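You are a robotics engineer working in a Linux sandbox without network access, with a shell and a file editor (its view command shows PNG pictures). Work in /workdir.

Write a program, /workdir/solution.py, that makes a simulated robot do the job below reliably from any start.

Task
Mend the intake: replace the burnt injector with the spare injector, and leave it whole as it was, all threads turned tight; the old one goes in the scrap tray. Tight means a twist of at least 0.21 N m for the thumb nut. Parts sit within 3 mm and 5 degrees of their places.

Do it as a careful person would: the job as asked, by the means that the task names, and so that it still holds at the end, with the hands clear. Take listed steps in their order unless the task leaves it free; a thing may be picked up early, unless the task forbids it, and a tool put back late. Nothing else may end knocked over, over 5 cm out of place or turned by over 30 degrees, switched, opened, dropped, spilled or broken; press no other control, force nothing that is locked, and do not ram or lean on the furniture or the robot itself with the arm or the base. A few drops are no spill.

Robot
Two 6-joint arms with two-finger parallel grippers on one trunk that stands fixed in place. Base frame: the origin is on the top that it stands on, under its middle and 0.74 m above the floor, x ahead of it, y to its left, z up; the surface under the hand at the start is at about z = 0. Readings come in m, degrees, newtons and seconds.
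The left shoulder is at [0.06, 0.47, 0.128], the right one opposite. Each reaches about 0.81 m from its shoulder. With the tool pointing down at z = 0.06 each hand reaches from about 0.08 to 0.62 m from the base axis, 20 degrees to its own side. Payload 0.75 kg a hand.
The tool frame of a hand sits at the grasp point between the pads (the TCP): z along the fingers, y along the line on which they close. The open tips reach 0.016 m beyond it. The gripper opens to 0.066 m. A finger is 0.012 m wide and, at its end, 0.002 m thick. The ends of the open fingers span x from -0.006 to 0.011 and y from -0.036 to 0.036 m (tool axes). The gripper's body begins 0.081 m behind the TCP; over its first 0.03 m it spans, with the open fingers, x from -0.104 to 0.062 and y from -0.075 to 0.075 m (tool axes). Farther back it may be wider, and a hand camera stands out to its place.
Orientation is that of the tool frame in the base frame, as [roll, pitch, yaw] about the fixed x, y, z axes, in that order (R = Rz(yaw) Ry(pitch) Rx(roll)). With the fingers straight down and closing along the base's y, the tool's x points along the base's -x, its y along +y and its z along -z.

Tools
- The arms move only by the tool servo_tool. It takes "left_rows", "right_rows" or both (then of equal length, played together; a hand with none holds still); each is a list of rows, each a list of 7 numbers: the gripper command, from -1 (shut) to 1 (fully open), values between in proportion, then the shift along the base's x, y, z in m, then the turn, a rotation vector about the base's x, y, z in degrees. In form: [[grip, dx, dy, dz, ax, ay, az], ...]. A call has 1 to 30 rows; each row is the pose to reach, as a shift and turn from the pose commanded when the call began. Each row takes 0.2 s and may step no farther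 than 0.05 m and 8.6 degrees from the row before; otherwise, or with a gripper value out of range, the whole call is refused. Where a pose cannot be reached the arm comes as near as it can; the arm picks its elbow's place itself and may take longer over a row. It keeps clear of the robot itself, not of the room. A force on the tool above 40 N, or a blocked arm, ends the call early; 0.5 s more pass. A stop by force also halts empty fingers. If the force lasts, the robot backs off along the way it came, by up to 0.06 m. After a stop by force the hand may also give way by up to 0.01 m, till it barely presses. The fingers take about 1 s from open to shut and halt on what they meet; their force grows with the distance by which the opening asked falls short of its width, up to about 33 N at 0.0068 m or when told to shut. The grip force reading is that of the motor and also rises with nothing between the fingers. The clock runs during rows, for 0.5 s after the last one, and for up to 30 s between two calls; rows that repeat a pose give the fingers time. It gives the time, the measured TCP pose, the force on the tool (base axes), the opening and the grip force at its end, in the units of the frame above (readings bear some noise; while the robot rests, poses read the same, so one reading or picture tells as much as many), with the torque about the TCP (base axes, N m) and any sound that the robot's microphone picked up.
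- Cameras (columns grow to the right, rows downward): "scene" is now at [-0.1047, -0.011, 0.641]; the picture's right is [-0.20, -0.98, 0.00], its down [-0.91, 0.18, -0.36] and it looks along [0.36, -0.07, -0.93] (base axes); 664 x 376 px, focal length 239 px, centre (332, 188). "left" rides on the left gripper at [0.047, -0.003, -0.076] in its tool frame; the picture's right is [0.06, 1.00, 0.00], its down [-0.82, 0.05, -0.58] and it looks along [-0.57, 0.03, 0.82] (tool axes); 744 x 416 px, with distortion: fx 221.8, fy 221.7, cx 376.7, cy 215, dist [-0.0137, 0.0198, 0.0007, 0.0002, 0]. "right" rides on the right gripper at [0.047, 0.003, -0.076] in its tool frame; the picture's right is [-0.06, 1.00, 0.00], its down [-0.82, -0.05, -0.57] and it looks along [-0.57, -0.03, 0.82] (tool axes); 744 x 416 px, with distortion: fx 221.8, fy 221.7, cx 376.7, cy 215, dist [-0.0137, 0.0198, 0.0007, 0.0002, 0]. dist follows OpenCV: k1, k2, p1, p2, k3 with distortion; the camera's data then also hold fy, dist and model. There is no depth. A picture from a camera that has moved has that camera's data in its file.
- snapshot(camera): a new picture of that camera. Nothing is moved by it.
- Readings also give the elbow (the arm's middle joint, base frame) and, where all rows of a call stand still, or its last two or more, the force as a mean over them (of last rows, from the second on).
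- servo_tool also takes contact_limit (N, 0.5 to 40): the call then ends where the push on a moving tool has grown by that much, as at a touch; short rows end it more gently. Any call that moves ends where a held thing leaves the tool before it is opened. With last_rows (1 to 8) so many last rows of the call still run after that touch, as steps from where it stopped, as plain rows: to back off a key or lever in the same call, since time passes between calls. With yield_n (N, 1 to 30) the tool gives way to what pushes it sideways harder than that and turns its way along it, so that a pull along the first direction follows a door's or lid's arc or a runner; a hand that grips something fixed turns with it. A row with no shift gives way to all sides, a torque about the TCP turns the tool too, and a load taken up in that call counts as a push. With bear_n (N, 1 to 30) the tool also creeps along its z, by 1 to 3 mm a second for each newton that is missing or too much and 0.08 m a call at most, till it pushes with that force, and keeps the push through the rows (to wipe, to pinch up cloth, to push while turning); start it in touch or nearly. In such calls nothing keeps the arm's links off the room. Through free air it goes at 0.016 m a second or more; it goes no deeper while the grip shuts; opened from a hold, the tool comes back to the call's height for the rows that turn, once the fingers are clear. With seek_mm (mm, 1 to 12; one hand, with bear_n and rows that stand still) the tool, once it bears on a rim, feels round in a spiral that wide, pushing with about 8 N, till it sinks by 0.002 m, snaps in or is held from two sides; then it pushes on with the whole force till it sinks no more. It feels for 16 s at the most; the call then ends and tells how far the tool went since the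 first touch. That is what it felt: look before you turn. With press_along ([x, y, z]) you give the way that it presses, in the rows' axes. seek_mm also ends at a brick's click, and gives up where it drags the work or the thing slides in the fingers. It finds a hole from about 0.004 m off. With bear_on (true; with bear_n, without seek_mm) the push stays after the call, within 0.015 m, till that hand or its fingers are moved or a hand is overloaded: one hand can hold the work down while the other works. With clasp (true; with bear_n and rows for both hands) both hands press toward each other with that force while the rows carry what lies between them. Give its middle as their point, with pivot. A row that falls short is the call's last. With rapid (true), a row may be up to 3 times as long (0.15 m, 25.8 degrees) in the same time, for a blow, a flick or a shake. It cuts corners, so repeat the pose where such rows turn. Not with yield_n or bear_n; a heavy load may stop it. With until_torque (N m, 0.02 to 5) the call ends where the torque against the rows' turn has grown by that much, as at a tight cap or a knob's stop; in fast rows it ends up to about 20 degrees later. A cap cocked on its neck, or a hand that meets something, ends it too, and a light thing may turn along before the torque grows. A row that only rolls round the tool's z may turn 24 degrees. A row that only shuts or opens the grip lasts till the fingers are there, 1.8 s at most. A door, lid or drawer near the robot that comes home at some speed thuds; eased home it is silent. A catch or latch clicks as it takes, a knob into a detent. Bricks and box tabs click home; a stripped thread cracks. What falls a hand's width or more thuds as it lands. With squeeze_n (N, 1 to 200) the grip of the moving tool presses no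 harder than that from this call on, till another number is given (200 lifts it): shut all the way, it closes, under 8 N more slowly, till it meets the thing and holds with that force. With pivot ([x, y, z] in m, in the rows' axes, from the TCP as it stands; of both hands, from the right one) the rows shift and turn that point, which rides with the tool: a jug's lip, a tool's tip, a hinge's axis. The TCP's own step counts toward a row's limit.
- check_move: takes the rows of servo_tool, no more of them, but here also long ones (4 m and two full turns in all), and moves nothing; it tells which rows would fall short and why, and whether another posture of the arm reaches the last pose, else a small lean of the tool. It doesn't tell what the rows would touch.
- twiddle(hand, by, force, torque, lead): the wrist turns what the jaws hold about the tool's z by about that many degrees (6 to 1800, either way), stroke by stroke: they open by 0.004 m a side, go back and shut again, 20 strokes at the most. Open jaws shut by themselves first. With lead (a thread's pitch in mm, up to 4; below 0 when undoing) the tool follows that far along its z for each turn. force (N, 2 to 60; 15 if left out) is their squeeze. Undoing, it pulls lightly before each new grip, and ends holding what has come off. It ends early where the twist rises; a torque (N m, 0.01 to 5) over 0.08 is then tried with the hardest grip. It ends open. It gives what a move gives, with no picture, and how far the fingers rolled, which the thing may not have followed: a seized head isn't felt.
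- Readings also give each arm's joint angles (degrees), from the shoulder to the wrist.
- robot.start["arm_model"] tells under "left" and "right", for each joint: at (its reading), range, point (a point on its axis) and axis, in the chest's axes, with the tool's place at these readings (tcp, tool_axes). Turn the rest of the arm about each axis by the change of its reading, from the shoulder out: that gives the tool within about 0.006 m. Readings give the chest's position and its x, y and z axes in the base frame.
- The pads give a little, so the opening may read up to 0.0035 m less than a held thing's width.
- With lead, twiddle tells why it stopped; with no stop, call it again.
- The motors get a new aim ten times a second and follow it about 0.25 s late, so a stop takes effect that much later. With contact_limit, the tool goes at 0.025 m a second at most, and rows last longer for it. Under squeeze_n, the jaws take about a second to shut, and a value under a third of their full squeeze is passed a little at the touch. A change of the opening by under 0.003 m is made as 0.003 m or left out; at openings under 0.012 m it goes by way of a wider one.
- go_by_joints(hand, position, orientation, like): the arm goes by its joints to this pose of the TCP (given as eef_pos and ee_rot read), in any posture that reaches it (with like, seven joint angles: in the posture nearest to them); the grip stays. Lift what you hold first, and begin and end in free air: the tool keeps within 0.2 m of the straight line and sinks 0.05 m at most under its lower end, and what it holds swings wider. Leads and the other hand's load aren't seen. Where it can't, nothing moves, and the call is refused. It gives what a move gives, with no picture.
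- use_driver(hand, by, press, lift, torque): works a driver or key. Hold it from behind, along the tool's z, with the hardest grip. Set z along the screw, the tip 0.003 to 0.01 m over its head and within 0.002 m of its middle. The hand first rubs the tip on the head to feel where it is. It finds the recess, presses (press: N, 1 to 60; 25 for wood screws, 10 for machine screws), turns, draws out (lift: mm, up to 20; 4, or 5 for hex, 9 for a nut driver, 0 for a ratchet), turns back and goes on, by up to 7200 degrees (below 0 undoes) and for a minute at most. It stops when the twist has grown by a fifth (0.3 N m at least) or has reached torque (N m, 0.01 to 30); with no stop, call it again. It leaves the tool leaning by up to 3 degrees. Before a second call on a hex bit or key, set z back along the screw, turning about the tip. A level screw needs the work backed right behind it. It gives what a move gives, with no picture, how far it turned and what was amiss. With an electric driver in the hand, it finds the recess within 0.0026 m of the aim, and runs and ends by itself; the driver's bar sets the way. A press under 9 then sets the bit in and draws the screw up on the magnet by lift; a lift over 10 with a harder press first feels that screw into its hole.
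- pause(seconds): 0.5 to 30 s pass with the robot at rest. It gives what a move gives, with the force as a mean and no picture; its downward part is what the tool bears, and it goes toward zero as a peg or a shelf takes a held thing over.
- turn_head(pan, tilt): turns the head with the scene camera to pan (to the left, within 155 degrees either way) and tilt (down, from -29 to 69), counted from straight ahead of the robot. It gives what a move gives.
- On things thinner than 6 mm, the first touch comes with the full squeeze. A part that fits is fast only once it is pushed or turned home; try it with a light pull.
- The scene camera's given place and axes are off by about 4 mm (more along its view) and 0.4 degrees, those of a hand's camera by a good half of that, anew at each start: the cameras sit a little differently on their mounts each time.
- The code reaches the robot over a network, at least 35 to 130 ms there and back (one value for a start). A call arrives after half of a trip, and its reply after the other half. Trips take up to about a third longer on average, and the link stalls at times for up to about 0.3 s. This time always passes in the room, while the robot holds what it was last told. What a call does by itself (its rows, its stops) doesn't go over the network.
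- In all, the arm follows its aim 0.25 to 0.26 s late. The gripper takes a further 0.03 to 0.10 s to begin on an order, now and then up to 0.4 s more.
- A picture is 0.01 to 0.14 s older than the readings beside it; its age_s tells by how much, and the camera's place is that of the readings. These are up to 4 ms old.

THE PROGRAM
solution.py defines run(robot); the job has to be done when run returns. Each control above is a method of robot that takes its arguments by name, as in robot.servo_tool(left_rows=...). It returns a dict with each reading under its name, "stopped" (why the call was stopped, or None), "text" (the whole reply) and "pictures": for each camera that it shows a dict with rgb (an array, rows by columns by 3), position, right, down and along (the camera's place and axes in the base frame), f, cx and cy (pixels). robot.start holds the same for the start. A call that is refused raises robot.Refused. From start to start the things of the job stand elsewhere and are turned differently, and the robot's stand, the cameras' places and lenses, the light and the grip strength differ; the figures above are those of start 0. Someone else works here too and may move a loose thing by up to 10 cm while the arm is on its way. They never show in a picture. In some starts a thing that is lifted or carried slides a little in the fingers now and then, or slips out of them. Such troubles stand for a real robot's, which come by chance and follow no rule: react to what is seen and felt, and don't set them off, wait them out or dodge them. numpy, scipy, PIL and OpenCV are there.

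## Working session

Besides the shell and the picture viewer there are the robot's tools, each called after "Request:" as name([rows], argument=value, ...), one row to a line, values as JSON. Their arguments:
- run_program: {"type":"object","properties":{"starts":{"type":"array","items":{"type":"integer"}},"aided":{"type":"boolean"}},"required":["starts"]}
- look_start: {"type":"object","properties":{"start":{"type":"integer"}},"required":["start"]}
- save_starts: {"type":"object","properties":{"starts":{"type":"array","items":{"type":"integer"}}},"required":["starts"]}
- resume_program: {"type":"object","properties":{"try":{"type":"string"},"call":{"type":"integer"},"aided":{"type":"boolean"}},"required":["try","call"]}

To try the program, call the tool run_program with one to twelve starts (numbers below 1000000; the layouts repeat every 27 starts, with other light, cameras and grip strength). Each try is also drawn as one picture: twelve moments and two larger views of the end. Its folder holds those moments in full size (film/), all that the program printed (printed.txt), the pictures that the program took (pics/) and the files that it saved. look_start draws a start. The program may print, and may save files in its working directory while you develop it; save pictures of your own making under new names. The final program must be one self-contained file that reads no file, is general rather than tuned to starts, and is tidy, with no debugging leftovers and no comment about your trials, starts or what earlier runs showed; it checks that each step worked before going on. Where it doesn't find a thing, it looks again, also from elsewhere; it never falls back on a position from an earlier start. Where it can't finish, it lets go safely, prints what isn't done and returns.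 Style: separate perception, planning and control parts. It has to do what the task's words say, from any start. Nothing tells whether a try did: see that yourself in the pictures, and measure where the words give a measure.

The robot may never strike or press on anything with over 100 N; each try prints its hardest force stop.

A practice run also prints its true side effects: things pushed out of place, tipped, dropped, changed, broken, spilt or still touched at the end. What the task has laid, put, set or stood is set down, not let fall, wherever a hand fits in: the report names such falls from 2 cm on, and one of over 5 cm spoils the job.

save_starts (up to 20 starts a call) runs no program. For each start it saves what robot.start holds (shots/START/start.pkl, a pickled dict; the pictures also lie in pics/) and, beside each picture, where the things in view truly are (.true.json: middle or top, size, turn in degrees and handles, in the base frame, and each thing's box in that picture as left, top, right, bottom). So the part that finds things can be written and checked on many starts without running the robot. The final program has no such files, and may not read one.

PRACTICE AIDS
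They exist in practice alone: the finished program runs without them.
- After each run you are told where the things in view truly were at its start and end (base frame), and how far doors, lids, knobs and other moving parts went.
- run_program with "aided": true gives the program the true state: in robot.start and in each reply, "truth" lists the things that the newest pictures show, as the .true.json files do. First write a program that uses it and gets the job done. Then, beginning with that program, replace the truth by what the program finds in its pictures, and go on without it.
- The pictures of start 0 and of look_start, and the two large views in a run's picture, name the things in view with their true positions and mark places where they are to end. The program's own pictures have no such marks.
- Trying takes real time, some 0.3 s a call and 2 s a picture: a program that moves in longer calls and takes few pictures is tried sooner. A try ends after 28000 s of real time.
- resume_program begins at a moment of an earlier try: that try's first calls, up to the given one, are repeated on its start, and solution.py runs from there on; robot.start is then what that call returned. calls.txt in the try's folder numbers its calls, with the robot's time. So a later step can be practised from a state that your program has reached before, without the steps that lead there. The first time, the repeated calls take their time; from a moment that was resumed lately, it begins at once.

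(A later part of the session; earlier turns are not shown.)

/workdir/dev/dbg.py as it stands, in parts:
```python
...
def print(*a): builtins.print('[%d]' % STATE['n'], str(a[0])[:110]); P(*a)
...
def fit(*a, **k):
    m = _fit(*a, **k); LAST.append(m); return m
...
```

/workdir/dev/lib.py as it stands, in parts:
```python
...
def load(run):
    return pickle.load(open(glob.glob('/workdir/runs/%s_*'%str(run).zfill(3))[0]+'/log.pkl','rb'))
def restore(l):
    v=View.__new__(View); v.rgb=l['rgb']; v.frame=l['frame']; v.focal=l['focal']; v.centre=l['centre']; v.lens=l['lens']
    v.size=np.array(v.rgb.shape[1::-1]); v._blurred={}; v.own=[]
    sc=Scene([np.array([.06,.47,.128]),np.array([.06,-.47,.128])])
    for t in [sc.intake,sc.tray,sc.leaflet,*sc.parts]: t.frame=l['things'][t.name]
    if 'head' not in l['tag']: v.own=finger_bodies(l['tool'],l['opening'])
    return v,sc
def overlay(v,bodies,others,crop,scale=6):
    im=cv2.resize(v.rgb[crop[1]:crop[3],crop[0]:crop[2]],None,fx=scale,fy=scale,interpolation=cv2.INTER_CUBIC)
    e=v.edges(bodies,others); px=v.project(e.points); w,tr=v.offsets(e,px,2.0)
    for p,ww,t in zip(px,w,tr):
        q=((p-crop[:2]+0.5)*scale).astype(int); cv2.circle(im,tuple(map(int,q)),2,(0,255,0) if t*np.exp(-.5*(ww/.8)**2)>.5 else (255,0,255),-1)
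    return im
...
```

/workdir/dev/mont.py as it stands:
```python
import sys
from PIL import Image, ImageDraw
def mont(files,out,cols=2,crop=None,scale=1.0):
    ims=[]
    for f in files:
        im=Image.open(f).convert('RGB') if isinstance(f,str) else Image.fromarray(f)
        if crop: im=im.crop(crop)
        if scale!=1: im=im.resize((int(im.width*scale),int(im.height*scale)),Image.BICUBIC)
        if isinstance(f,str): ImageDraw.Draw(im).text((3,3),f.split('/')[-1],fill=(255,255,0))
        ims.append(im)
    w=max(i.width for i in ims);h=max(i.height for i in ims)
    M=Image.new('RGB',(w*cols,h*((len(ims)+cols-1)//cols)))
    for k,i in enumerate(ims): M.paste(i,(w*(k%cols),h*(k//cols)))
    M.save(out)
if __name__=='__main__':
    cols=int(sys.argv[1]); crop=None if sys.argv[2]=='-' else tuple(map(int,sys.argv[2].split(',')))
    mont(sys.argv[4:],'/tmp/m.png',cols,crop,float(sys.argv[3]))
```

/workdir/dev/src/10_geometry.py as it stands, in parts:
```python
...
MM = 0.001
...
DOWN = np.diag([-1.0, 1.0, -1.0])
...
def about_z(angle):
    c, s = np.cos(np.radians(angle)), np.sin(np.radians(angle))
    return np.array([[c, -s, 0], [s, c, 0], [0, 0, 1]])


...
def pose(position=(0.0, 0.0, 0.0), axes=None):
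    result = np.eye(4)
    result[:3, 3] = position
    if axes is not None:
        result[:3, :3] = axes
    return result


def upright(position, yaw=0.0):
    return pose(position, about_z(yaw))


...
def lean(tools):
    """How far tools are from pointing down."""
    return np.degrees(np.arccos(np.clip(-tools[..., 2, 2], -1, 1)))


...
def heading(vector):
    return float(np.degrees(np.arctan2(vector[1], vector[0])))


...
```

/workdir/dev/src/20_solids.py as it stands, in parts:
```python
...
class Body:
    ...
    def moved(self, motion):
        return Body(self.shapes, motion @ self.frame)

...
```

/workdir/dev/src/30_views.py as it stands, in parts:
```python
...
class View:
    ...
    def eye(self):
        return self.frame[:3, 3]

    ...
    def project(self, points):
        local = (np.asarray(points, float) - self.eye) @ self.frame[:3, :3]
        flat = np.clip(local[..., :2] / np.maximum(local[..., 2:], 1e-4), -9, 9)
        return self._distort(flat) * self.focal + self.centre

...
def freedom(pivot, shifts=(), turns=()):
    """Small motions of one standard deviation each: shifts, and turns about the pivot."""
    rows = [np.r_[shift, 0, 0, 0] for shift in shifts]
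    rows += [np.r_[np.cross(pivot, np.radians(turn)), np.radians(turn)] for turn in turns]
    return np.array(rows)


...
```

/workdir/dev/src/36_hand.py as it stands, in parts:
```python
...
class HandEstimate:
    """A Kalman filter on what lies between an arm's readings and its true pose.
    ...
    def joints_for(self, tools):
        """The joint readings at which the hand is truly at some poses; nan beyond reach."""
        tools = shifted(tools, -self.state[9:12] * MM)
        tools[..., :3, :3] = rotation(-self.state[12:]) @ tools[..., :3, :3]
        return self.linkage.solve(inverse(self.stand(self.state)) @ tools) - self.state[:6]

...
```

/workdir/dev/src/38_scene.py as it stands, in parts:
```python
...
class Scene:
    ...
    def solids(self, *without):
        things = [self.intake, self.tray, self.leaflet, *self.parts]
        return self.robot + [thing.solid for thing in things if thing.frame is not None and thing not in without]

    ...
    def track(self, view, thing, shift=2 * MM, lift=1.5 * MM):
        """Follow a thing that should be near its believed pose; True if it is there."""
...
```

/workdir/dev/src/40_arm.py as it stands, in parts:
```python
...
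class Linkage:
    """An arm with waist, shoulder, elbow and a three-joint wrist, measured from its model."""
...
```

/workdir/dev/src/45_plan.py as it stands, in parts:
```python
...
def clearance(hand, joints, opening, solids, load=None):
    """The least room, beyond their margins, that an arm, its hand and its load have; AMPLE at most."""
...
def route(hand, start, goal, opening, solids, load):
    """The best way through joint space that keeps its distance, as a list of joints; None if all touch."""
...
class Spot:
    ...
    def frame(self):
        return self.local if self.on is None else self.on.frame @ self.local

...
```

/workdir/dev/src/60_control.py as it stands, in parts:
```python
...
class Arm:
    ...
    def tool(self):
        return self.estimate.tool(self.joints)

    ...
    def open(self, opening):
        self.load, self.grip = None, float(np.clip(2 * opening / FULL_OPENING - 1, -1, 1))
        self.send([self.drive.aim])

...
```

```bash
cd /workdir/runs; awk -F'[][ ]+' '$2>=246 && $2<=310' 026_start32/dbg.txt | cut -c1-230; echo; awk -F'[][ ]+' '$2>=170 && $2<=215' 026_start30/dbg.txt | cut -c1-230
```

```text
[256  367]   press True from [ 0.6  0.5 22.5] to [ 0.2 -0.8  0.6] F [ 2.7  4.3 12.7]
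[260  371]   look#48 0.72/406 True [ 0.2 -0.3 -0.2] [-0.2  0.  -0. ]
[260  371]   track fuel cap True [ 379.6 -149.   121.8] y179.6 t0.0 0.73/117 TRUE [ 380. -146.  133.] y89.0 t1
[261  371]   look#49 0.71/524 True [0.3 0.9 0.1] [-0.3  0.2  0. ]
[261  371] TRANSFER thumb nut ('right', 'lean 0', 'yaw 51', 0.028, 0.013, 0.0) 0.0s
[263  376]   STOP stopped in row 8 (right hand): the arm was blocked (hand on something outside); the comman
[265  379] Setback while trying to fit the thumb nut: stopped in row 8 (right hand): the arm was blocked (hand on something outside); the commanded pose is now the measured one.
[266  379]   look#50 0.63/633 True [0.5 0.  0.2] [-0.2  0.3 -0. ]
[266  379]   find#50 thumb nut False None 0.00/0 0.00/0 0.00/0 0.00/0 0.00/0 TRUE [ 457. -283.   16.] y98.0 t0
[268  382]   find#51 thumb nut True [ 461.  -281.3   -0.1] y134.9 t0.0 0.63/23 0.81/32 0.80/31 0.82/33 0.82/33 TRUE [ 457. -283.   16.] y98.0 t0
[272  388]   look#52 0.54/362 True [ 0.5 -0.5  0.6] [-0.   0.3 -0.1]
[272  388]   track thumb nut True [ 461.4 -276.7   31.1] y51.6 t180.0 0.35/103 0.39/95 TRUE [ 457. -283.   16.] y98.0 t0
[272  388]   find#52 thumb nut True [ 461.4 -276.7   31.1] y51.6 t180.0 0.33/103 0.35/99 0.35/103 0.34/104 0.33/102 0.35/103 0.39/95 TRUE [ 457. -283.   16.] y98.0 t0
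[272  388] TRANSFER thumb nut ('right', 'lean 45', 'yaw 119', 0.015, 0.013, 3.0) 1.7s
[275  398]   look#53 0.57/649 True [1.  0.5 0.5] [-0.  -0.5 -0.2]
[275  398]   track thumb nut False [ 461.4 -276.7   31.1] y28.7 t180.0 0.19/136 0.36/112 TRUE [ 457. -283.   16.] y98.0 t0
[277  401] Setback while trying to fit the thumb nut: the thumb nut isn't where it was.
[278  401]   look#54 0.60/749 True [0.7 0.  0.6] [-0.  -0.2  0. ]
[278  401]   track thumb nut True [ 450.2 -241.7    7. ] y0.0 t73.0 0.48/76 0.51/73 TRUE [ 457. -283.   16.] y98.0 t0
[278  401]   find#54 thumb nut True [ 450.2 -241.7    7. ] y0.0 t73.0 0.45/73 0.46/73 0.49/75 0.38/125 0.29/73 0.48/76 0.51/73 TRUE [ 457. -283.   16.] y98.0 t0
[278  401] TRANSFER thumb nut ('right', 'lean 43', 'yaw 90', 0.028, 0.013, 0.0) 0.8s
[281  408]   look#55 0.60/458 True [ 0.9 -0.3  0.3] [-0.5 -0.3 -0.2]
[281  408]   track thumb nut False [ 450.2 -241.7    7. ] y0.2 t73.0 0.28/63 0.34/50 TRUE [ 457. -283.   16.] y98.0 t0
[283  411] Setback while trying to fit the thumb nut: the thumb nut isn't where it was.
[284  411]   look#56 0.62/495 True [0.  0.4 0.6] [-0.3 -0.1 -0. ]
[284  411]   track thumb nut True [ 451.  -245.3    7.2] y25.2 t73.0 0.48/77 0.52/73 TRUE [ 457. -283.   16.] y98.0 t0
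[284  411]   find#56 thumb nut True [ 451.  -245.3    7.2] y25.2 t73.0 0.46/74 0.49/78 0.24/66 0.22/92 0.00/0 0.48/77 0.52/73 TRUE [ 457. -283.   16.] y98.0 t0
[284  411] TRANSFER thumb nut ('right', 'lean 43', 'yaw -65', 0.028, 0.013, 0.0) 0.6s
[287  421]   look#57 0.67/258 True [-0.1  1.   0.4] [-0.  -0.  -0.3]
[287  421]   track thumb nut True [ 445.1 -260.    13.8] y-148.3 t67.3 0.24/89 0.48/88 TRUE [ 457. -283.   16.] y98.0 t0
[290  424]   look#58 0.69/234 True [-0.1  0.  -0. ] [-0.1 -0.1 -0.1]
[290  424]   track thumb nut True [ 448.4 -262.4    9.3] y-151.0 t53.1 0.42/86 0.69/69 TRUE [ 457. -283.   16.] y98.0 t0
[293  428]   look#59 0.58/135 True [-0.   0.3 -0.2] [ 0.1  0.  -0.1]
[293  428]   track thumb nut True [ 455.5 -276.6   -1.1] y-150.4 t10.7 0.33/85 0.84/70 TRUE [ 457. -283.   16.] y98.0 t0
[295  432]   shut True 26.4 32.9 [ 459.3 -279.1   34.4]
[296  434] SPOT [ 379.9 -112.2  134.5] y-59.5 t0.0 lean 30   0.0s
[298  439]   look#60 0.51/549 True [-0.5  0.6 -0.3] [-0.4  0.2 -0.3]
[298  439]   inhand True 0.44/96 0.53/94 [-3.2  0.1  0.7] [-0.9 -6.7 -1.6] [ 380.  -112.4  156.6] y-57.7 t5.8 TRUE [ 378. -115.  172.] y-167.0 t9
[300  441]   look#61 0.52/565 True [ 0.1  0.5 -0.3] [-0.1  0.2 -0.2]
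[300  441]   inhand True 0.55/90 0.59/89 [-0.2  0.1  1. ] [-0.5  0.1 -1.2] [ 379.8 -111.6  143.2] y-58.0 t0.5 TRUE [ 378. -114.  159.] y-169.0 t3
[307  448]   press True from [-0.4  0.4  9.7] to [ 1.8  1.4 -1.3] F [1.1 1.6 7.2]

[172  263]   look#30 0.00/0 False [0. 0. 0.] [0. 0. 0.]
[172  263]   track burnt injector True [398.3 320.5   3.9] y-141.4 t0.0 0.80/121 TRUE [398. 324.  38.] y129.0 t0
[172  263] TRANSFER spare injector ('right', 'lean 30', 'yaw 28', 0.0116, 0.013, 3.0) 0.5s
[176  276]   look#31 0.41/54 0.69/82 True [ 1.3  1.6 -2.9] [0.4 0.8 0.7]
[176  276]   track spare injector True [533.3 -57.7  -0.6] y147.3 t0.0 0.69/183 TRUE [534. -63.  34.] y57.0 t0
[181  281]   look#32 0.24/30 False [0. 0. 0.] [0. 0. 0.]
[181  281]   track spare injector True [534.  -58.1  -0.8] y147.5 t0.0 0.70/184 TRUE [534. -63.  34.] y57.0 t0
[184  283]   look#33 0.00/0 False [0. 0. 0.] [0. 0. 0.]
[184  283]   track spare injector True [534.8 -58.7  -1.1] y148.2 t0.0 0.58/181 0.59/181 TRUE [534. -63.  34.] y57.0 t0
[188  287]   shut False 18.0 33.3 [530.6 -62.2  66. ]
[190  290] Setback while trying to fit the spare injector: the fingers missed the spare injector.
[191  290]   look#34 0.46/56 True [-0.6  0.3 -0.5] [-0.1  0.2 -0.1]
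[191  290]   track spare injector True [533.1 -57.8  -0.2] y147.2 t0.0 0.71/182 TRUE [533. -63.  34.] y57.0 t0
[191  290]   find#34 spare injector True [533.1 -57.8  -0.2] y147.2 t0.0 0.70/183 0.25/176 0.44/197 0.20/181 0.19/186 0.71/182 TRUE [533. -63.  34.] y57.0 t0
[191  290] TRANSFER spare injector ('right', 'lean 30', 'yaw 57', 0.0116, 0.013, 3.0) 0.3s
[194  295]   look#35 0.57/535 True [-1.   0.5 -1.6] [ 0.1 -0.3 -0. ]
[194  295]   track spare injector True [532.9 -57.1  -0.5] y147.4 t0.0 0.72/192 TRUE [533. -63.  34.] y57.0 t0
[197  298]   look#36 0.63/340 True [ 0.6 -0.4 -0.2] [ 0.1  0.2 -0. ]
[197  298]   track spare injector True [532.8 -58.   -0.9] y147.5 t0.0 0.69/195 TRUE [533. -63.  34.] y57.0 t0
[199  300]   look#37 0.60/282 True [ 0.4 -0.7  0. ] [ 0.4 -0.   0.1]
[199  300]   track spare injector True [533.7 -58.3  -1.1] y147.9 t0.0 0.56/197 0.59/189 TRUE [533. -63.  34.] y57.0 t0
[203  304]   shut True 10.6 33.0 [532.9 -61.1  72.3]
[204  307] SPOT [385.5  52.3  66. ] y179.8 t0.0 lean 30   0.4s
[206  310]   look#38 0.62/339 True [ 0.5 -1.1  1.6] [-0.2 -0.3 -0.1]
[206  310]   inhand True 0.53/184 0.53/197 [ 1.8  0.5 -0.2] [0.4 1.3 1.1] [383.3  48.8 108.8] y178.3 t2.1 TRUE [385.  48. 142.] y88.0 t1
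[208  312]   look#39 0.60/323 True [0.  0.  0.3] [-0.   0.  -0.1]
[208  312]   inhand True 0.52/181 0.53/196 [ 0.1 -0.1 -0.1] [0.4 0.3 0.4] [385.1  52.9  91.9] y179.2 t0.4 TRUE [387.  52. 124.] y90.0 t2
[215  319]   press True from [ 1.6  0.  29.2] to [ 0.1 -0.5 20.6] F [-1.6 -4.3  6.4]
```

```bash
cd /workdir/dev; cat lib.py; cat src/35_find.py; ls ../runs/026_start32/film ../runs/026_start32/pics | head -40
```

```text
import glob,pickle,sys,numpy as np,cv2
exec(''.join(open(f).read() for f in sorted(glob.glob('/workdir/dev/src/[1-6]*.py'))))
np.set_printoptions(suppress=True, linewidth=220, precision=2)
def load(run):
    return pickle.load(open(glob.glob('/workdir/runs/%s_*'%str(run).zfill(3))[0]+'/log.pkl','rb'))
def restore(l):
    v=View.__new__(View); v.rgb=l['rgb']; v.frame=l['frame']; v.focal=l['focal']; v.centre=l['centre']; v.lens=l['lens']
    v.size=np.array(v.rgb.shape[1::-1]); v._blurred={}; v.own=[]
    sc=Scene([np.array([.06,.47,.128]),np.array([.06,-.47,.128])])
    for t in [sc.intake,sc.tray,sc.leaflet,*sc.parts]: t.frame=l['things'][t.name]
    if 'head' not in l['tag']: v.own=finger_bodies(l['tool'],l['opening'])
    return v,sc
def overlay(v,bodies,others,crop,scale=6):
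    im=cv2.resize(v.rgb[crop[1]:crop[3],crop[0]:crop[2]],None,fx=scale,fy=scale,interpolation=cv2.INTER_CUBIC)
    e=v.edges(bodies,others); px=v.project(e.points); w,tr=v.offsets(e,px,2.0)
    for p,ww,t in zip(px,w,tr):
        q=((p-crop[:2]+0.5)*scale).astype(int); cv2.circle(im,tuple(map(int,q)),2,(0,255,0) if t*np.exp(-.5*(ww/.8)**2)>.5 else (255,0,255),-1)
    return im
from mont import mont
def planner_at(run,i):
    d='/workdir/runs/'+run; L=pickle.load(open(d+'/log.pkl','rb')); v,sc=restore(L[i])
    st=pickle.load(open('/workdir/shots/%d/start.pkl'%(int(run.split('start')[1])%27),'rb'))
    hands={h:HandEstimate(Linkage(st['arm_model'][h],np.array(st['chest position']))) for h in ('left','right')}
    v0,s0=restore(L[0]); sc.map_bench(v0); keep=[p.frame for p in sc.parts]
    for p in sc.parts[:3]: p.frame=sc.seat_of(p)
    sc.spare.frame=L[3]['things']['spare injector']; sc.map_free_places(v0)
    for p,f in zip(sc.parts,keep): p.frame=f
    return Planner(sc,hands),sc,L
def why(pl,g,frame,solids):
    hand=pl.hands[g.hand]; tool=frame@g.frame
    if lean(tool)>pl.MOST_LEAN: return 'lean'
    out=[]
    for place in (tool,backed(tool,HOVER),shifted(tool,.04*Z)):
        j=reach(hand,place)
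        if j is None: return 'reach %s'%(hand.joints_for(place),)
        cs=[clearance(hand,j,g.width+FINGER_ROOM,[])]+[clearance(hand,j,g.width+FINGER_ROOM,[b]) for b in solids]
        out.append('%d:%.1f'%(np.argmin(cs),min(cs)*1000))
    return out


# ======================================================================================
# Perception, part 3: finding things by their colours
# ======================================================================================

def tone(colour):
    """The logarithm of brightness, and two axes of hue."""
    red, green, blue = np.moveaxis(np.asarray(colour, float), -1, 0)
    light = (red + green + blue) / 3 + 12
    return np.stack([np.log(light), (red - green) / light, (blue - (red + green) / 2) / light], -1)


def likeness(seen, expected, spread=0.11):
    """1 where two tones agree; a hue may be paler or deeper more easily than it may be another."""
    error, depth = seen - expected, np.linalg.norm(expected[..., 1:], axis=-1)
    along = np.sum(error[..., 1:] * unit(expected[..., 1:]), -1)
    across = np.sum(error[..., 1:] ** 2, -1) - along ** 2
    return np.exp(-0.5 * ((error[..., 0] / 0.55) ** 2 + (along / (spread + 0.3 * depth)) ** 2
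                          + across / (spread + 0.14 * depth) ** 2))


class Region:
    """The convex outline of some points on the bench."""

    def __init__(self, points):
        self.sides = ConvexHull(np.asarray(points)[:, :2]).equations

    def depth(self, points):
        """How far inside the outline points lie."""
        return -(np.asarray(points)[..., :2] @ self.sides[:, :2].T + self.sides[:, 2]).max(-1)


@dataclass
class Sighting:
    """A thing's pose in a picture, with how well its colours and its edges bear that out."""
    frame: np.ndarray
    evidence: float
    colour: float
    merit: float

    @property
    def sure(self):
        return self.evidence > 0 and self.colour > 0.0 and self.merit > LEAST_MERIT

    @property
    def worth(self):
        return self.evidence * self.merit ** 2


class Finder:
    """Looks for things in one picture, given the bodies that are known already."""

    def __init__(self, view, known):
        self.view, self.known = view, known
        self.grid = np.stack(np.meshgrid(*map(np.arange, view.size)), -1).astype(float)
        self.rays = view.rays(self.grid)
        self.tones = tone(cv2.GaussianBlur(view.rgb, (0, 0), 0.6))
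        bench = tone(BENCH_BLUE)
        bluish = (self.tones[..., 2] > 0.25) & (self.tones[..., 1] < -0.2)
        if bluish.mean() > 0.02:
            usual = np.median(self.tones[bluish], axis=0)
            self.tones -= (usual - bench) * [0.8, 0.2, 0.2]
            bench = bench + (usual - bench) * [0.2, 0.8, 0.8]
        self.bench = likeness(self.tones, bench, 0.02)
        depth, colour = cast(known, view.eye, self.rays.reshape(-1, 3))
        self.depth = depth.reshape(self.bench.shape)
        explained = likeness(self.tones, tone(colour).reshape(self.tones.shape)) * np.isfinite(self.depth)
        self.background = np.maximum(np.maximum(self.bench, explained), 0.15)
        self.counts = np.ones(self.bench.shape, bool)

    def bench_places(self):
        """Points of the robot's own bench that show bare."""
        places = self.view.on_level(self.grid, 0.0)
        near = (np.abs(places[..., 0] - 0.1) < 0.7) & (np.abs(places[..., 1]) < 0.62)
        blue = cv2.morphologyEx(np.uint8((self.bench > 0.2) & near), cv2.MORPH_OPEN, np.ones((9, 9)))
        return places[::2, ::2][blue[::2, ::2] > 0]

    def unclaimed(self, points):
        """Whether each of some points is in view with nothing unknown on it."""
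        pixels = self.view.project(points)
        columns, rows = np.clip(np.round(pixels), 0, self.view.size - 1).astype(int).T
        return self.view.inside(pixels) & ((self.bench > 0.1) | np.isfinite(self.depth))[rows, columns]

    def keep_to(self, region):
        """Leave out the pixels whose rays end beyond a region of the bench."""
        self.counts = region.depth(self.view.on_level(self.grid, 0.0)) > 0

    def evidence(self, body):
        """The log odds of the body against what else would show there: in all, and for each pixel."""
        pixels = self.view.project(body.corners)
        low = np.clip(pixels.min(0), 0, self.view.size).astype(int)
        high = np.clip(pixels.max(0) + 2, 0, self.view.size).astype(int)
        stride = max(1, int(np.sqrt(np.prod(high - low) / 900)))
        window = np.s_[low[1]:high[1]:stride, low[0]:high[0]:stride]
        depth, colour = cast([body], self.view.eye, self.rays[window].reshape(-1, 3))
        shown = (depth < self.depth[window].ravel()) & self.counts[window].ravel()
        if not shown.any():
            return 0.0, -1.0
        expected = tone(colour[shown])
        alike = likeness(self.tones[window].reshape(-1, 3)[shown], expected)
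        odds = np.log((0.15 + alike) / (0.15 + self.background[window].ravel()[shown]))
        weights = 0.3 + np.minimum(np.linalg.norm(expected[:, 1:], axis=1), 1.0)
        return float(odds @ weights * stride ** 2), float(odds @ weights / weights.sum())

    def blobs(self, colour, region):
        """The middles of the unexplained patches of a colour over a region, the largest first."""
        hidden = self.view.eye[2] + np.nan_to_num(self.depth, posinf=9.0) * self.rays[..., 2] > 0.05
        mask = (likeness(self.tones, tone(0.9 * np.array(colour))) > 1.3 * self.background) & self.counts & ~hidden
        mask &= region.depth(self.view.on_level(self.grid, 0.0)) > -0.05
        mask = cv2.morphologyEx(np.uint8(mask), cv2.MORPH_OPEN, np.ones((3, 3)))
        _, labels, stats, _ = cv2.connectedComponentsWithStats(mask)
        weights = cv2.distanceTransform(mask, cv2.DIST_L2, 3) ** 2
        return np.reshape([np.average(self.grid[labels == k], axis=0, weights=weights[labels == k])
                           for k in 1 + np.argsort(-stats[1:, cv2.CC_STAT_AREA])[:20]], (-1, 2))

    def guesses(self, thing, region, ground):
        """Poses that put a telltale of the thing on a blob of its colour."""
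        for point, colour in thing.telltales:
            blobs = self.blobs(colour, region)
            for rest in thing.rests:
                height = apply(rest, point)[2]
                for blob in blobs[region.depth(self.view.on_level(blobs, height)) > 0][:7]:
                    place = self.view.on_level(blob, height + ground(self.view.on_level(blob, height)))
                    for yaw in range(0, 360, 20):
                        turned = upright((0, 0, 0), yaw) @ rest
                        yield shifted(turned, place - apply(turned, point))

    def climb(self, thing, frame):
        """Slide and turn a guess on the bench while its evidence grows."""
        random = np.random.default_rng(2)
        best = self.evidence(Body(thing.shapes, frame))[0]
        for scale in np.geomspace(1.0, 0.1, 70):
            shift, turn = np.split(scale * random.normal(size=3), [2])
            motion = turn_about(Body(thing.shapes, frame).middle, 12 * turn * Z)
            trial = shifted(motion @ frame, 0.25 * thing.shapes[0].extent * np.r_[shift, 0])
            evidence = self.evidence(Body(thing.shapes, trial))[0]
            if evidence > best:
                frame, best = trial, evidence
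        return frame

    def confirm(self, thing, frame, shift=4 * MM, turn=8.0, lift=0.5 * MM):
        """Fit the thing's edges near a pose."""
        body = Body(thing.shapes, frame)
        turns = [turn * Z] + ([] if abs(frame[2, 2]) > 0.9 else [6 * frame[:3, 2], 4 * np.cross(Z, frame[:3, 2])])
        free = freedom(body.middle, [shift * X, shift * Y, lift * Z], turns)
        match = fit(self.view, [body], self.known, body.middle, free)
        return Sighting(match.motion @ frame, *self.evidence(body.moved(match.motion)), match.merit)

    def find(self, thing, region, ground, perches=()):
        """The best sighting of a thing on the bench or on one of some perches, or None."""
        ranked = sorted([*self.guesses(thing, region, ground), *perches],
                        key=lambda frame: -self.evidence(Body(thing.shapes, frame))[0])
        chosen = []
        for frame in ranked:
            apart = (difference(frame, other) for other in chosen)
            if len(chosen) < 5 and all(norm(turn) > 50 or norm(shift) > 0.1 for shift, turn in apart):
                chosen.append(frame)
        size = thing.shapes[0].extent
        sightings = [self.confirm(thing, self.climb(thing, frame), 2 * MM + 0.04 * size, min(10.0, 0.4 / size))
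                     for frame in chosen]
        sure = [s for s in sightings if s.sure and region.depth(Body(thing.shapes, s.frame).middle) > 0]
        return max(sure, key=lambda s: s.worth, default=None)
../runs/026_start32/film:
00_0s.png
01_28s.png
02_66s.png
03_88s.png
04_111s.png
05_140s.png
06_200s.png
07_254s.png
08_316s.png
09_382s.png
10_529s.png
11_588s.png

../runs/026_start32/pics:
000_left.json
000_left.png
000_right.json
000_right.png
000_scene.json
000_scene.png
005_scene.json
005_scene.png
009_right.json
009_right.png
012_right.json
012_right.png
016_right.json
016_right.png
021_right.json
021_right.png
024_right.json
024_right.png
033_right.json
033_right.png
045_right.json
045_right.png
056_right.json
056_right.png
067_right.json
```

```bash
cd /workdir/dev; cat src/30_views.py
```

```text
# ======================================================================================
# Perception, part 2: pictures, and fitting shapes to their edges
# ======================================================================================

PIXEL_ORIGIN = 0.5
EDGE_WEIGHT = 0.4
LEAST_MERIT = 0.34
SHADOW, SHADOW_RANGE = 0.5, 0.14


@dataclass
class Edges:
    """Visible edge points, with the change of colour expected across each, in light and in shadow."""
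    points: np.ndarray
    normals: np.ndarray
    changes: np.ndarray

    def pick(self, chosen):
        return Edges(self.points[chosen], self.normals[chosen], self.changes[chosen])


@dataclass
class Match:
    """The motion that lays bodies onto their picture, and how much of their outline agrees."""
    motion: np.ndarray
    share: float
    count: int
    amounts: np.ndarray
    information: np.ndarray

    @property
    def merit(self):
        """The share, less for a match that rests on few edges or lies far from what was expected."""
        return self.share * min(1.0, self.count / 45) - 0.008 * self.amounts @ self.amounts


class View:
    """One picture with its lens, the believed pose of its camera, and the hand's own bodies in it."""

    def __init__(self, picture):
        self.rgb = np.asarray(picture["rgb"])
        axes = np.column_stack([picture["right"], picture["down"], picture["along"]])
        self.frame = pose(picture["position"], Rotation.from_matrix(axes).as_matrix())
        self.focal = np.array([picture["f"], picture.get("fy", picture["f"])], float)
        self.centre = np.array([picture["cx"], picture["cy"]], float) - PIXEL_ORIGIN
        self.lens = np.array(picture.get("dist", np.zeros(5)), float)
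        self.size = np.array(self.rgb.shape[1::-1])
        self.own = []
        self._blurred = {}

    @property
    def eye(self):
        return self.frame[:3, 3]

    def _distort(self, flat):
        k1, k2, p1, p2, k3 = self.lens
        x, y = flat[..., 0], flat[..., 1]
        r2 = np.minimum(x * x + y * y, 5.0)
        gain = 1 + r2 * (k1 + r2 * (k2 + r2 * k3))
        return np.stack([x * gain + 2 * p1 * x * y + p2 * (r2 + 2 * x * x),
                         y * gain + 2 * p2 * x * y + p1 * (r2 + 2 * y * y)], -1)

    def project(self, points):
        local = (np.asarray(points, float) - self.eye) @ self.frame[:3, :3]
        flat = np.clip(local[..., :2] / np.maximum(local[..., 2:], 1e-4), -9, 9)
        return self._distort(flat) * self.focal + self.centre

    def rays(self, pixels):
        seen = (np.asarray(pixels, float) - self.centre) / self.focal
        flat = seen.copy()
        for _ in range(8):
            flat += 0.8 * (seen - self._distort(flat))
        return unit(np.concatenate([flat, np.ones_like(flat[..., :1])], -1)) @ self.frame[:3, :3].T

    def on_level(self, pixels, height):
        """Where the rays of some pixels meet a level plane."""
        rays = self.rays(pixels)
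        return self.eye + rays * (height - self.eye[2]) / np.minimum(rays[..., 2:], -1e-3)

    def inside(self, pixels, margin=2):
        return np.all((pixels >= margin) & (pixels <= self.size - 1 - margin), axis=-1)

    def colours(self, pixels, blur):
        if blur not in self._blurred:
            self._blurred[blur] = cv2.GaussianBlur(self.rgb.astype(np.float32), (0, 0), blur)
        grid = np.asarray(pixels, np.float32).reshape(len(pixels), -1, 2)
        found = cv2.remap(self._blurred[blur], grid, None, cv2.INTER_LINEAR,
                          borderMode=cv2.BORDER_REPLICATE)
        return found.reshape(*np.shape(pixels)[:-1], 3)

    def trace(self, bodies, pixels):
        """Distance and expected colour at some pixels, with the bench behind the bodies."""
        rays = self.rays(pixels)
        depth, colour = cast(bodies, self.eye, rays)
        missed = np.isinf(depth)
        depth[missed], colour[missed] = -self.eye[2] / np.minimum(rays[missed, 2], -1e-3), BENCH_BLUE
        return depth, colour

    def edges(self, bodies, others=(), least_contrast=18.0):
        """The edges of the bodies that should show, given the other bodies round them."""
        points, tangents, source = [], [], []
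        for number, body in enumerate(bodies):
            eye = apply(inverse(body.frame), self.eye)
            for index, shape in enumerate(body.shapes):
                p, t = shape.outline(eye)
                points.append(apply(body.frame, p))
                tangents.append(t @ body.frame[:3, :3].T)
                source.append(np.tile([number, index], (len(p), 1)))
        points, tangents, source = np.vstack(points), np.vstack(tangents), np.vstack(source)
        pixels = self.project(points)
        along = unit(self.project(points + 1e-4 * tangents) - pixels)
        _, spaced = np.unique(np.column_stack([np.round(pixels / 1.5), source]), axis=0, return_index=True)
        keep = spaced[self.inside(pixels[spaced], 3)]
        points, pixels, normals = points[keep], pixels[keep], along[keep, ::-1] * [1, -1]
        steps = np.array([-1.3, -0.15, 0.15, 1.3])[:, None, None]
        depth, colour = self.trace([*bodies, *others], (pixels + steps * normals).reshape(-1, 2))
        depth, colour = depth.reshape(4, -1), colour.reshape(4, -1, 3)
        distance = np.linalg.norm(points - self.eye, axis=1)
        exposed = depth[1:3].max(0) > distance - 0.6 * MM
        exposed &= np.abs(depth[1:3] - distance).min(0) < 0.025 * distance
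        sharp = np.linalg.norm(colour[2] - colour[1], axis=1) > 0.7 * least_contrast
        plain = np.linalg.norm(colour[3] - colour[0], axis=1) > least_contrast
        plain &= np.sum((colour[3] - colour[0]) * (colour[2] - colour[1]), axis=1) > 0
        shaded = colour * np.where((depth < distance + 6 * MM) & (distance < SHADOW_RANGE), SHADOW, 1.0)[..., None]
        changes = unit(np.stack([colour[3] - colour[0], shaded[3] - shaded[0]], axis=1))
        return Edges(points, normals, changes).pick(exposed & sharp & plain)

    def strength(self, edges, pixels, blur):
        """How much the picture looks like each expected edge at the pixels (edges, places, 2)."""
        step = max(0.8, blur) * edges.normals[:, None]
        change = self.colours(pixels + step, blur) - self.colours(pixels - step, blur)
        agreeing = (change @ edges.changes.transpose(0, 2, 1)).max(2)
        return np.maximum(agreeing, 0) ** 2 / (np.linalg.norm(change, axis=2) + 1e-6)

    def offsets(self, edges, pixels, reach):
        """For each edge, the way along its normal to the best match and the trust in that match."""
        steps = np.arange(-reach - 0.5, reach + 0.75, 0.5)
        profile = self.strength(edges, pixels[:, None] + steps[:, None] * edges.normals[:, None], 0.7)
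        peaks = (profile[:, 1:-1] >= profile[:, :-2]) & (profile[:, 1:-1] > profile[:, 2:])
        worth = peaks * np.sqrt(profile[:, 1:-1]) * np.exp(-0.5 * (steps[1:-1] / reach) ** 2)
        best, rows = worth.argmax(1) + 1, np.arange(len(pixels))
        before, top, after = (profile[rows, best + k] for k in (-1, 0, 1))
        fine = np.clip(0.25 * (after - before) / np.maximum(2 * top - before - after, 1e-6), -0.5, 0.5)
        trust = np.clip((top - 3.0) / 14.0, 0, 1) * (worth.max(1) > 0) * self.inside(pixels)
        return steps[best] + fine, trust


def freedom(pivot, shifts=(), turns=()):
    """Small motions of one standard deviation each: shifts, and turns about the pivot."""
    rows = [np.r_[shift, 0, 0, 0] for shift in shifts]
    rows += [np.r_[np.cross(pivot, np.radians(turn)), np.radians(turn)] for turn in turns]
    return np.array(rows)


def motion_of(twist, pivot):
    """The finite motion for a twist, exact for turns about the pivot."""
    turn = turn_about(pivot, np.degrees(twist[3:]))
    return shifted(turn, twist[:3] + np.cross(twist[3:], pivot))


def rough_guesses(view, edges, free, pivot, keep):
    """The most promising amounts of the free motions, from a randomised search."""
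    random = np.random.default_rng(1)
    edges = edges.pick(random.permutation(len(edges.points))[:220])
    guesses = np.zeros((1, len(free)))
    for spread, blur, survivors in ((1.2, 3.0, 40), (0.4, 2.0, 25), (0.15, 1.2, 12)):
        parents = guesses[random.integers(len(guesses), size=1300)]
        guesses = np.vstack([guesses, parents + spread * random.normal(size=parents.shape)])
        twists = guesses @ free
        turns = Rotation.from_rotvec(twists[:, 3:]).as_matrix()
        moved = np.einsum("gij,nj->ngi", turns, edges.points - pivot) + pivot
        moved += twists[:, :3] + np.cross(twists[:, 3:], pivot)
        score = np.tanh(view.strength(edges, view.project(moved), blur) / 22.0).mean(0)
        guesses = guesses[np.argsort(0.002 * np.sum(guesses ** 2, 1) - score)[:survivors]]
    chosen = [guesses[0]]
    for guess in guesses[1:]:
        if len(chosen) < keep and min(norm(guess - other) for other in chosen) > 0.8:
            chosen.append(guess)
    return chosen


def refine(view, bodies, others, free, pivot, amounts, reaches=(5.0, 3.0, 2.0)):
    """Robust least squares on the distances between expected and seen edges."""
    information = np.eye(len(free))
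    for reach in reaches:
        start = motion_of(amounts @ free, pivot)
        edges = view.edges([body.moved(start) for body in bodies], others)
        if len(edges.points) < 8:
            return Match(start, 0.0, 0, amounts, information)
        home = apply(inverse(start), edges.points)
        for _ in range(3):
            points = apply(motion_of(amounts @ free, pivot), home)
            pixels = view.project(points)
            wanted, trust = view.offsets(edges, pixels, reach)
            speeds = free[None, :, :3] + np.cross(free[None, :, 3:], points[:, None])
            slopes = (view.project(points[:, None] + 1e-3 * speeds) - pixels[:, None]) / 1e-3
            slopes = np.einsum("nkc,nc->nk", slopes, edges.normals)
            step = np.zeros(len(free))
            for _ in range(4):
                weights = EDGE_WEIGHT * trust / (1 + ((wanted - slopes @ step) / (0.25 * reach)) ** 2)
                information = slopes.T @ (weights[:, None] * slopes) + np.eye(len(free))
                step = np.linalg.solve(information, slopes.T @ (weights * wanted) - amounts)
            amounts = amounts + step
    share = np.mean(trust * np.exp(-0.5 * ((wanted - slopes @ step) / 0.8) ** 2))
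    return Match(motion_of(amounts @ free, pivot), float(share), len(trust), amounts, information)


def fit(view, bodies, others, pivot, free, search=True):
    """Move the bodies together, within the given freedom, onto their edges in the picture."""
    guesses = [np.zeros(len(free))]
    if search:
        edges = view.edges(bodies, others)
        if len(edges.points) >= 8:
            guesses += rough_guesses(view, edges, free, pivot, 2)
    return max((refine(view, bodies, others, free, pivot, guess) for guess in guesses),
               key=lambda match: match.share)
```

```bash
cd /workdir/dev; cat > a1.py <<'E'
from lib import *
L=pickle.load(open('/workdir/runs/026_start32/log.pkl','rb'))
ims=[L[k]['rgb'] for k in (49,50,52,54)]
for k in (48,49,50,51,52,54): print(k,L[k]['tag'],L[k]['tool'][:3,3]*1000,lean(L[k]['tool']),heading(-L[k]['tool'][:,0]),L[k]['opening'])
im=np.vstack([np.hstack(ims[:2]),np.hstack(ims[2:])]); cv2.imwrite('/tmp/a.png',im[...,::-1])
E
python3 a1.py; grep -n TRANSFER -A1 ../runs/026_start32/dbg.txt | cut -c1-160 | head -40; grep SPOT ../runs/026_start32/dbg.txt
```

```text
48 260 right [ 378.23 -130.01  175.78] 22.382499650772882 88.31252195838775 0.0345
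49 261 right [ 378.58 -128.99  175.87] 22.64805406245781 88.42116828946031 0.0345
50 266 right [ 399.2 -151.6  200.7] 2.104821468919242 74.02305068991662 0.0469
51 268 head0 [ 399.2 -151.6  200.7] 2.104821468919242 74.02305068991662 0.0469
52 272 right [ 459.27 -282.38  112.88] 0.7432890003238115 44.981672174188986 0.066
54 278 right [ 496.24 -340.26   91.84] 44.680980972690016 118.76860302282559 0.035
46:[ 91  152] TRANSFER fuel cap ('right', 'lean 0', 'yaw 91', 0.022, 0.013, 0.0) 1.4s
47-[ 94  158]   look#15 0.67/640 True [ 0.3 -0.3 -0.2] [-0.5  0.4 -0.1]
--
62:[114  184] TRANSFER burnt injector ('right', 'lean 30', 'yaw 31', 0.0116, 0.013, 3.0) 2.2s
63-[117  191]   look#21 0.60/684 True [-1.3 -1.1 -1.4] [ 0.   0.1 -0.2]
--
78:[139  218] TRANSFER burnt injector ('left', 'lean 0', 'yaw 179', 0.0196, 0.013, 0.0) 0.1s
79-[143  232]   look#27 0.66/771 True [-1.6 -0.2 -3. ] [ 2. -1.  1.]
--
97:[172  270] TRANSFER spare injector ('right', 'lean 0', 'yaw 10', 0.0196, 0.013, 1.0) 0.0s
98-[176  281]   look#34 0.52/540 True [-0.7 -0.6  0.5] [0.2 0.6 0.2]
--
113:[203  311] TRANSFER fuel cap ('right', 'lean 0', 'yaw 45', 0.022, 0.013, 0.0) 0.0s
114-[206  316]   look#40 0.75/277 True [ 0.6 -0.9  0.3] [ 0.3 -0.1 -0.1]
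--
139:[261  371] TRANSFER thumb nut ('right', 'lean 0', 'yaw 51', 0.028, 0.013, 0.0) 0.0s
140-[263  376]   STOP stopped in row 8 (right hand): the arm was blocked (hand on something outside); the comman
--
148:[272  388] TRANSFER thumb nut ('right', 'lean 45', 'yaw 119', 0.015, 0.013, 3.0) 1.7s
149-[275  398]   look#53 0.57/649 True [1.  0.5 0.5] [-0.  -0.5 -0.2]
--
155:[278  401] TRANSFER thumb nut ('right', 'lean 43', 'yaw 90', 0.028, 0.013, 0.0) 0.8s
156-[281  408]   look#55 0.60/458 True [ 0.9 -0.3  0.3] [-0.5 -0.3 -0.2]
--
162:[284  411] TRANSFER thumb nut ('right', 'lean 43', 'yaw -65', 0.028, 0.013, 0.0) 0.6s
163-[287  421]   look#57 0.67/258 True [-0.1  1.   0.4] [-0.  -0.  -0.3]
[ 78  135] SPOT [ 460. -280.    0.] y135.0 t0.0 lean 0   1.3s
[101  168] SPOT [ 460. -360.    0.] y135.0 t0.0 lean 0   1.1s
[125  202] SPOT [380.   0.   0.] y180.0 t0.0 lean 30 STOPOVER  0.5s
[158  254] SPOT [405.8 161.5   4. ] y-169.2 t0.0 lean 0   0.1s
[183  291] SPOT [ 380.2 -148.2   66. ] y-179.5 t0.0 lean 0   0.0s
[216  328] SPOT [ 380.2 -148.2  121. ] y-179.5 t0.0 lean 0   0.0s
[296  434] SPOT [ 379.9 -112.2  134.5] y-59.5 t0.0 lean 30   0.0s
```

View /tmp/a.png

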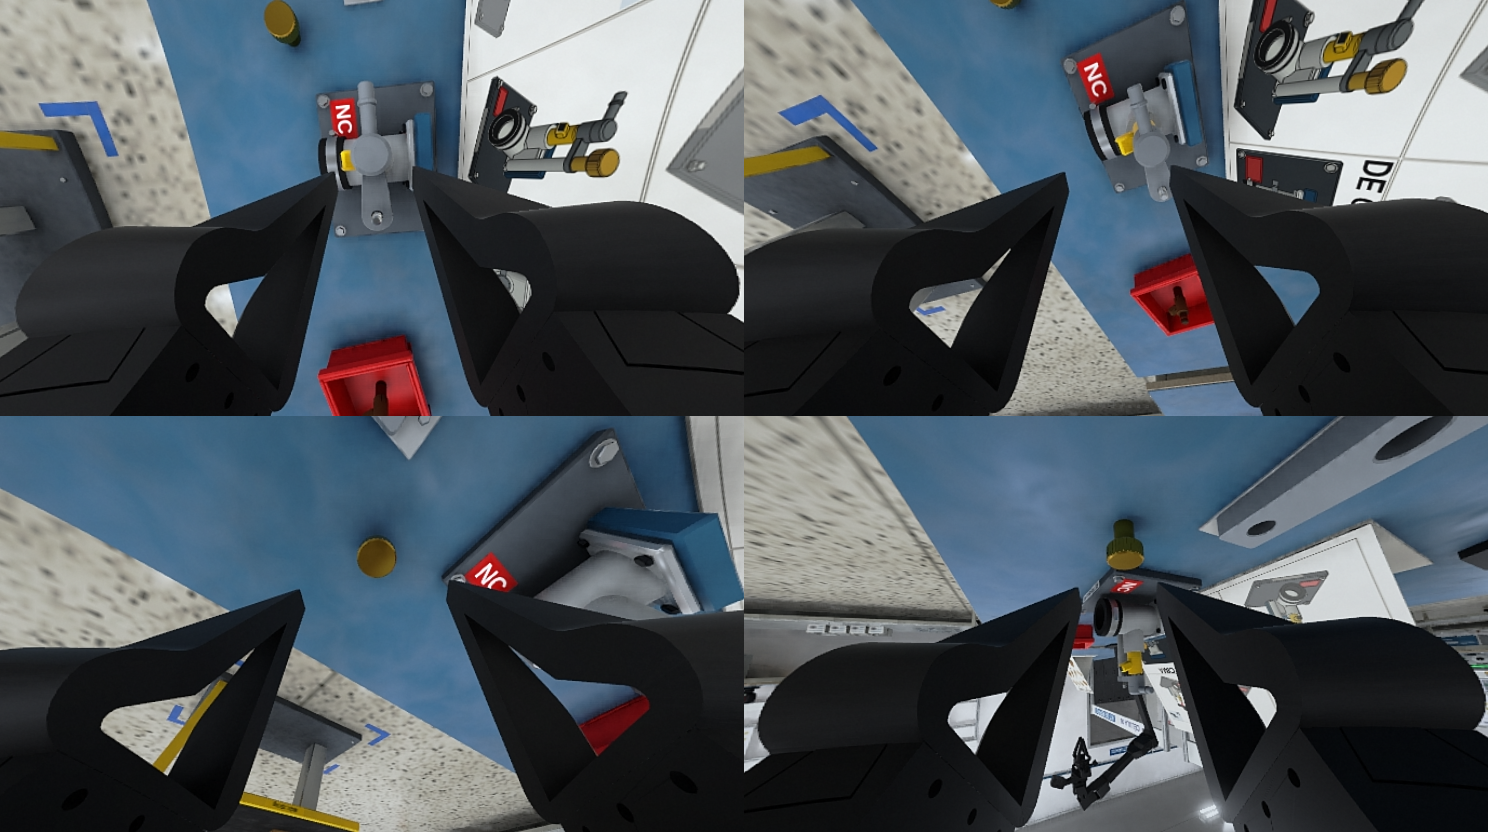

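```bash
cd /workdir/dev; cat > a2.py <<'E'
from lib import *
L=pickle.load(open('/workdir/runs/026_start32/log.pkl','rb'))
st=pickle.load(open('/workdir/shots/32/start.pkl','rb'))
hand=HandEstimate(Linkage(st['arm_model']['right'],np.array(st['chest position'])))
v,sc=restore(L[49]); q0=hand.joints_for(L[49]['tool']); goal=pose(sc.nut.frame[:3,3]+[0,0,.035+.055],about_z(51)@DOWN); q1=hand.joints_for(goal)
print(q0,q1)
r=route(hand,q0,q1,.041,sc.solids(),None); print(np.array(r))
way=[q0,*r]
for a,b in zip(way,way[1:]):
  for q in np.linspace(a,b,12): t=hand.tool(q); print(t[:3,3]*1000,'%.0f'%lean(t),'%.1f'%(1000*clearance(hand,q,.041,sc.solids())))
ims=[]
for k in (52,54):
  v,sc=restore(L[k]); f=upright((.461,-.281,0)); sc.nut.frame=f
  ok=sc.track(v,sc.nut); b=sc.nut.body; m=fit(v,[b],sc.solids(sc.nut)+v.own,b.middle,freedom(b.middle,2*MM*np.eye(3))); print(ok,sc.nut.frame[:3,3]*1000,m.share,m.count)
  c=v.project(b.middle).astype(int); ims.append(overlay(v,[b.moved(m.motion)],v.own,np.r_[c-45,c+45]))
cv2.imwrite('/tmp/a.png',np.hstack(ims)[...,::-1])
E
python3 a2.py
```

```text
[ 52.67  36.67  48.12 -14.64 112.91 -39.48] [ 25.47  20.11  89.21   0.    70.69 -25.53]
[[ 52.67  36.67  48.12 -14.64 112.91 -39.48]
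 [ 25.47  20.11  89.21   0.    70.69 -25.53]
 [ 25.47  20.11  89.21   0.    70.69 -25.53]]
[ 378.58 -128.99  175.87] 23 -10.3
[ 378.58 -128.99  175.87] 23 -10.3
[ 378.58 -128.99  175.87] 23 -10.3
[ 378.58 -128.99  175.87] 23 -10.3
[ 378.58 -128.99  175.87] 23 -10.3
[ 378.58 -128.99  175.87] 23 -10.3
[ 378.58 -128.99  175.87] 23 -10.3
[ 378.58 -128.99  175.87] 23 -10.3
[ 378.58 -128.99  175.87] 23 -10.3
[ 378.58 -128.99  175.87] 23 -10.3
[ 378.58 -128.99  175.87] 23 -10.3
[ 378.58 -128.99  175.87] 23 -10.3
[ 378.58 -128.99  175.87] 23 -10.3
[ 391.31 -140.33  167.61] 21 -7.2
[ 402.93 -152.33  159.34] 19 -4.2
[ 413.43 -164.91  151.12] 17 0.4
[ 422.83 -178.02  142.97] 15 6.9
[ 431.13 -191.58  134.92] 13 13.2
[ 438.37 -205.55  127.01] 10 19.5
[ 444.55 -219.88  119.26] 8 25.6
[ 449.7  -234.52  111.69] 6 29.1
[ 453.85 -249.43  104.32] 4 30.0
[ 457.   -264.59   97.15] 2 30.0
[ 459.19 -279.97   90.21] 0 30.0
[ 459.19 -279.97   90.21] 0 30.0
[ 459.19 -279.97   90.21] 0 30.0
[ 459.19 -279.97   90.21] 0 30.0
[ 459.19 -279.97   90.21] 0 30.0
[ 459.19 -279.97   90.21] 0 30.0
[ 459.19 -279.97   90.21] 0 30.0
[ 459.19 -279.97   90.21] 0 30.0
[ 459.19 -279.97   90.21] 0 30.0
[ 459.19 -279.97   90.21] 0 30.0
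[ 459.19 -279.97   90.21] 0 30.0
[ 459.19 -279.97   90.21] 0 30.0
[ 459.19 -279.97   90.21] 0 30.0
True [ 459.07 -280.96   -0.57] 0.8783022825235678 73
True [ 459.63 -281.23    0.2 ] 0.8340235035502694 100
```

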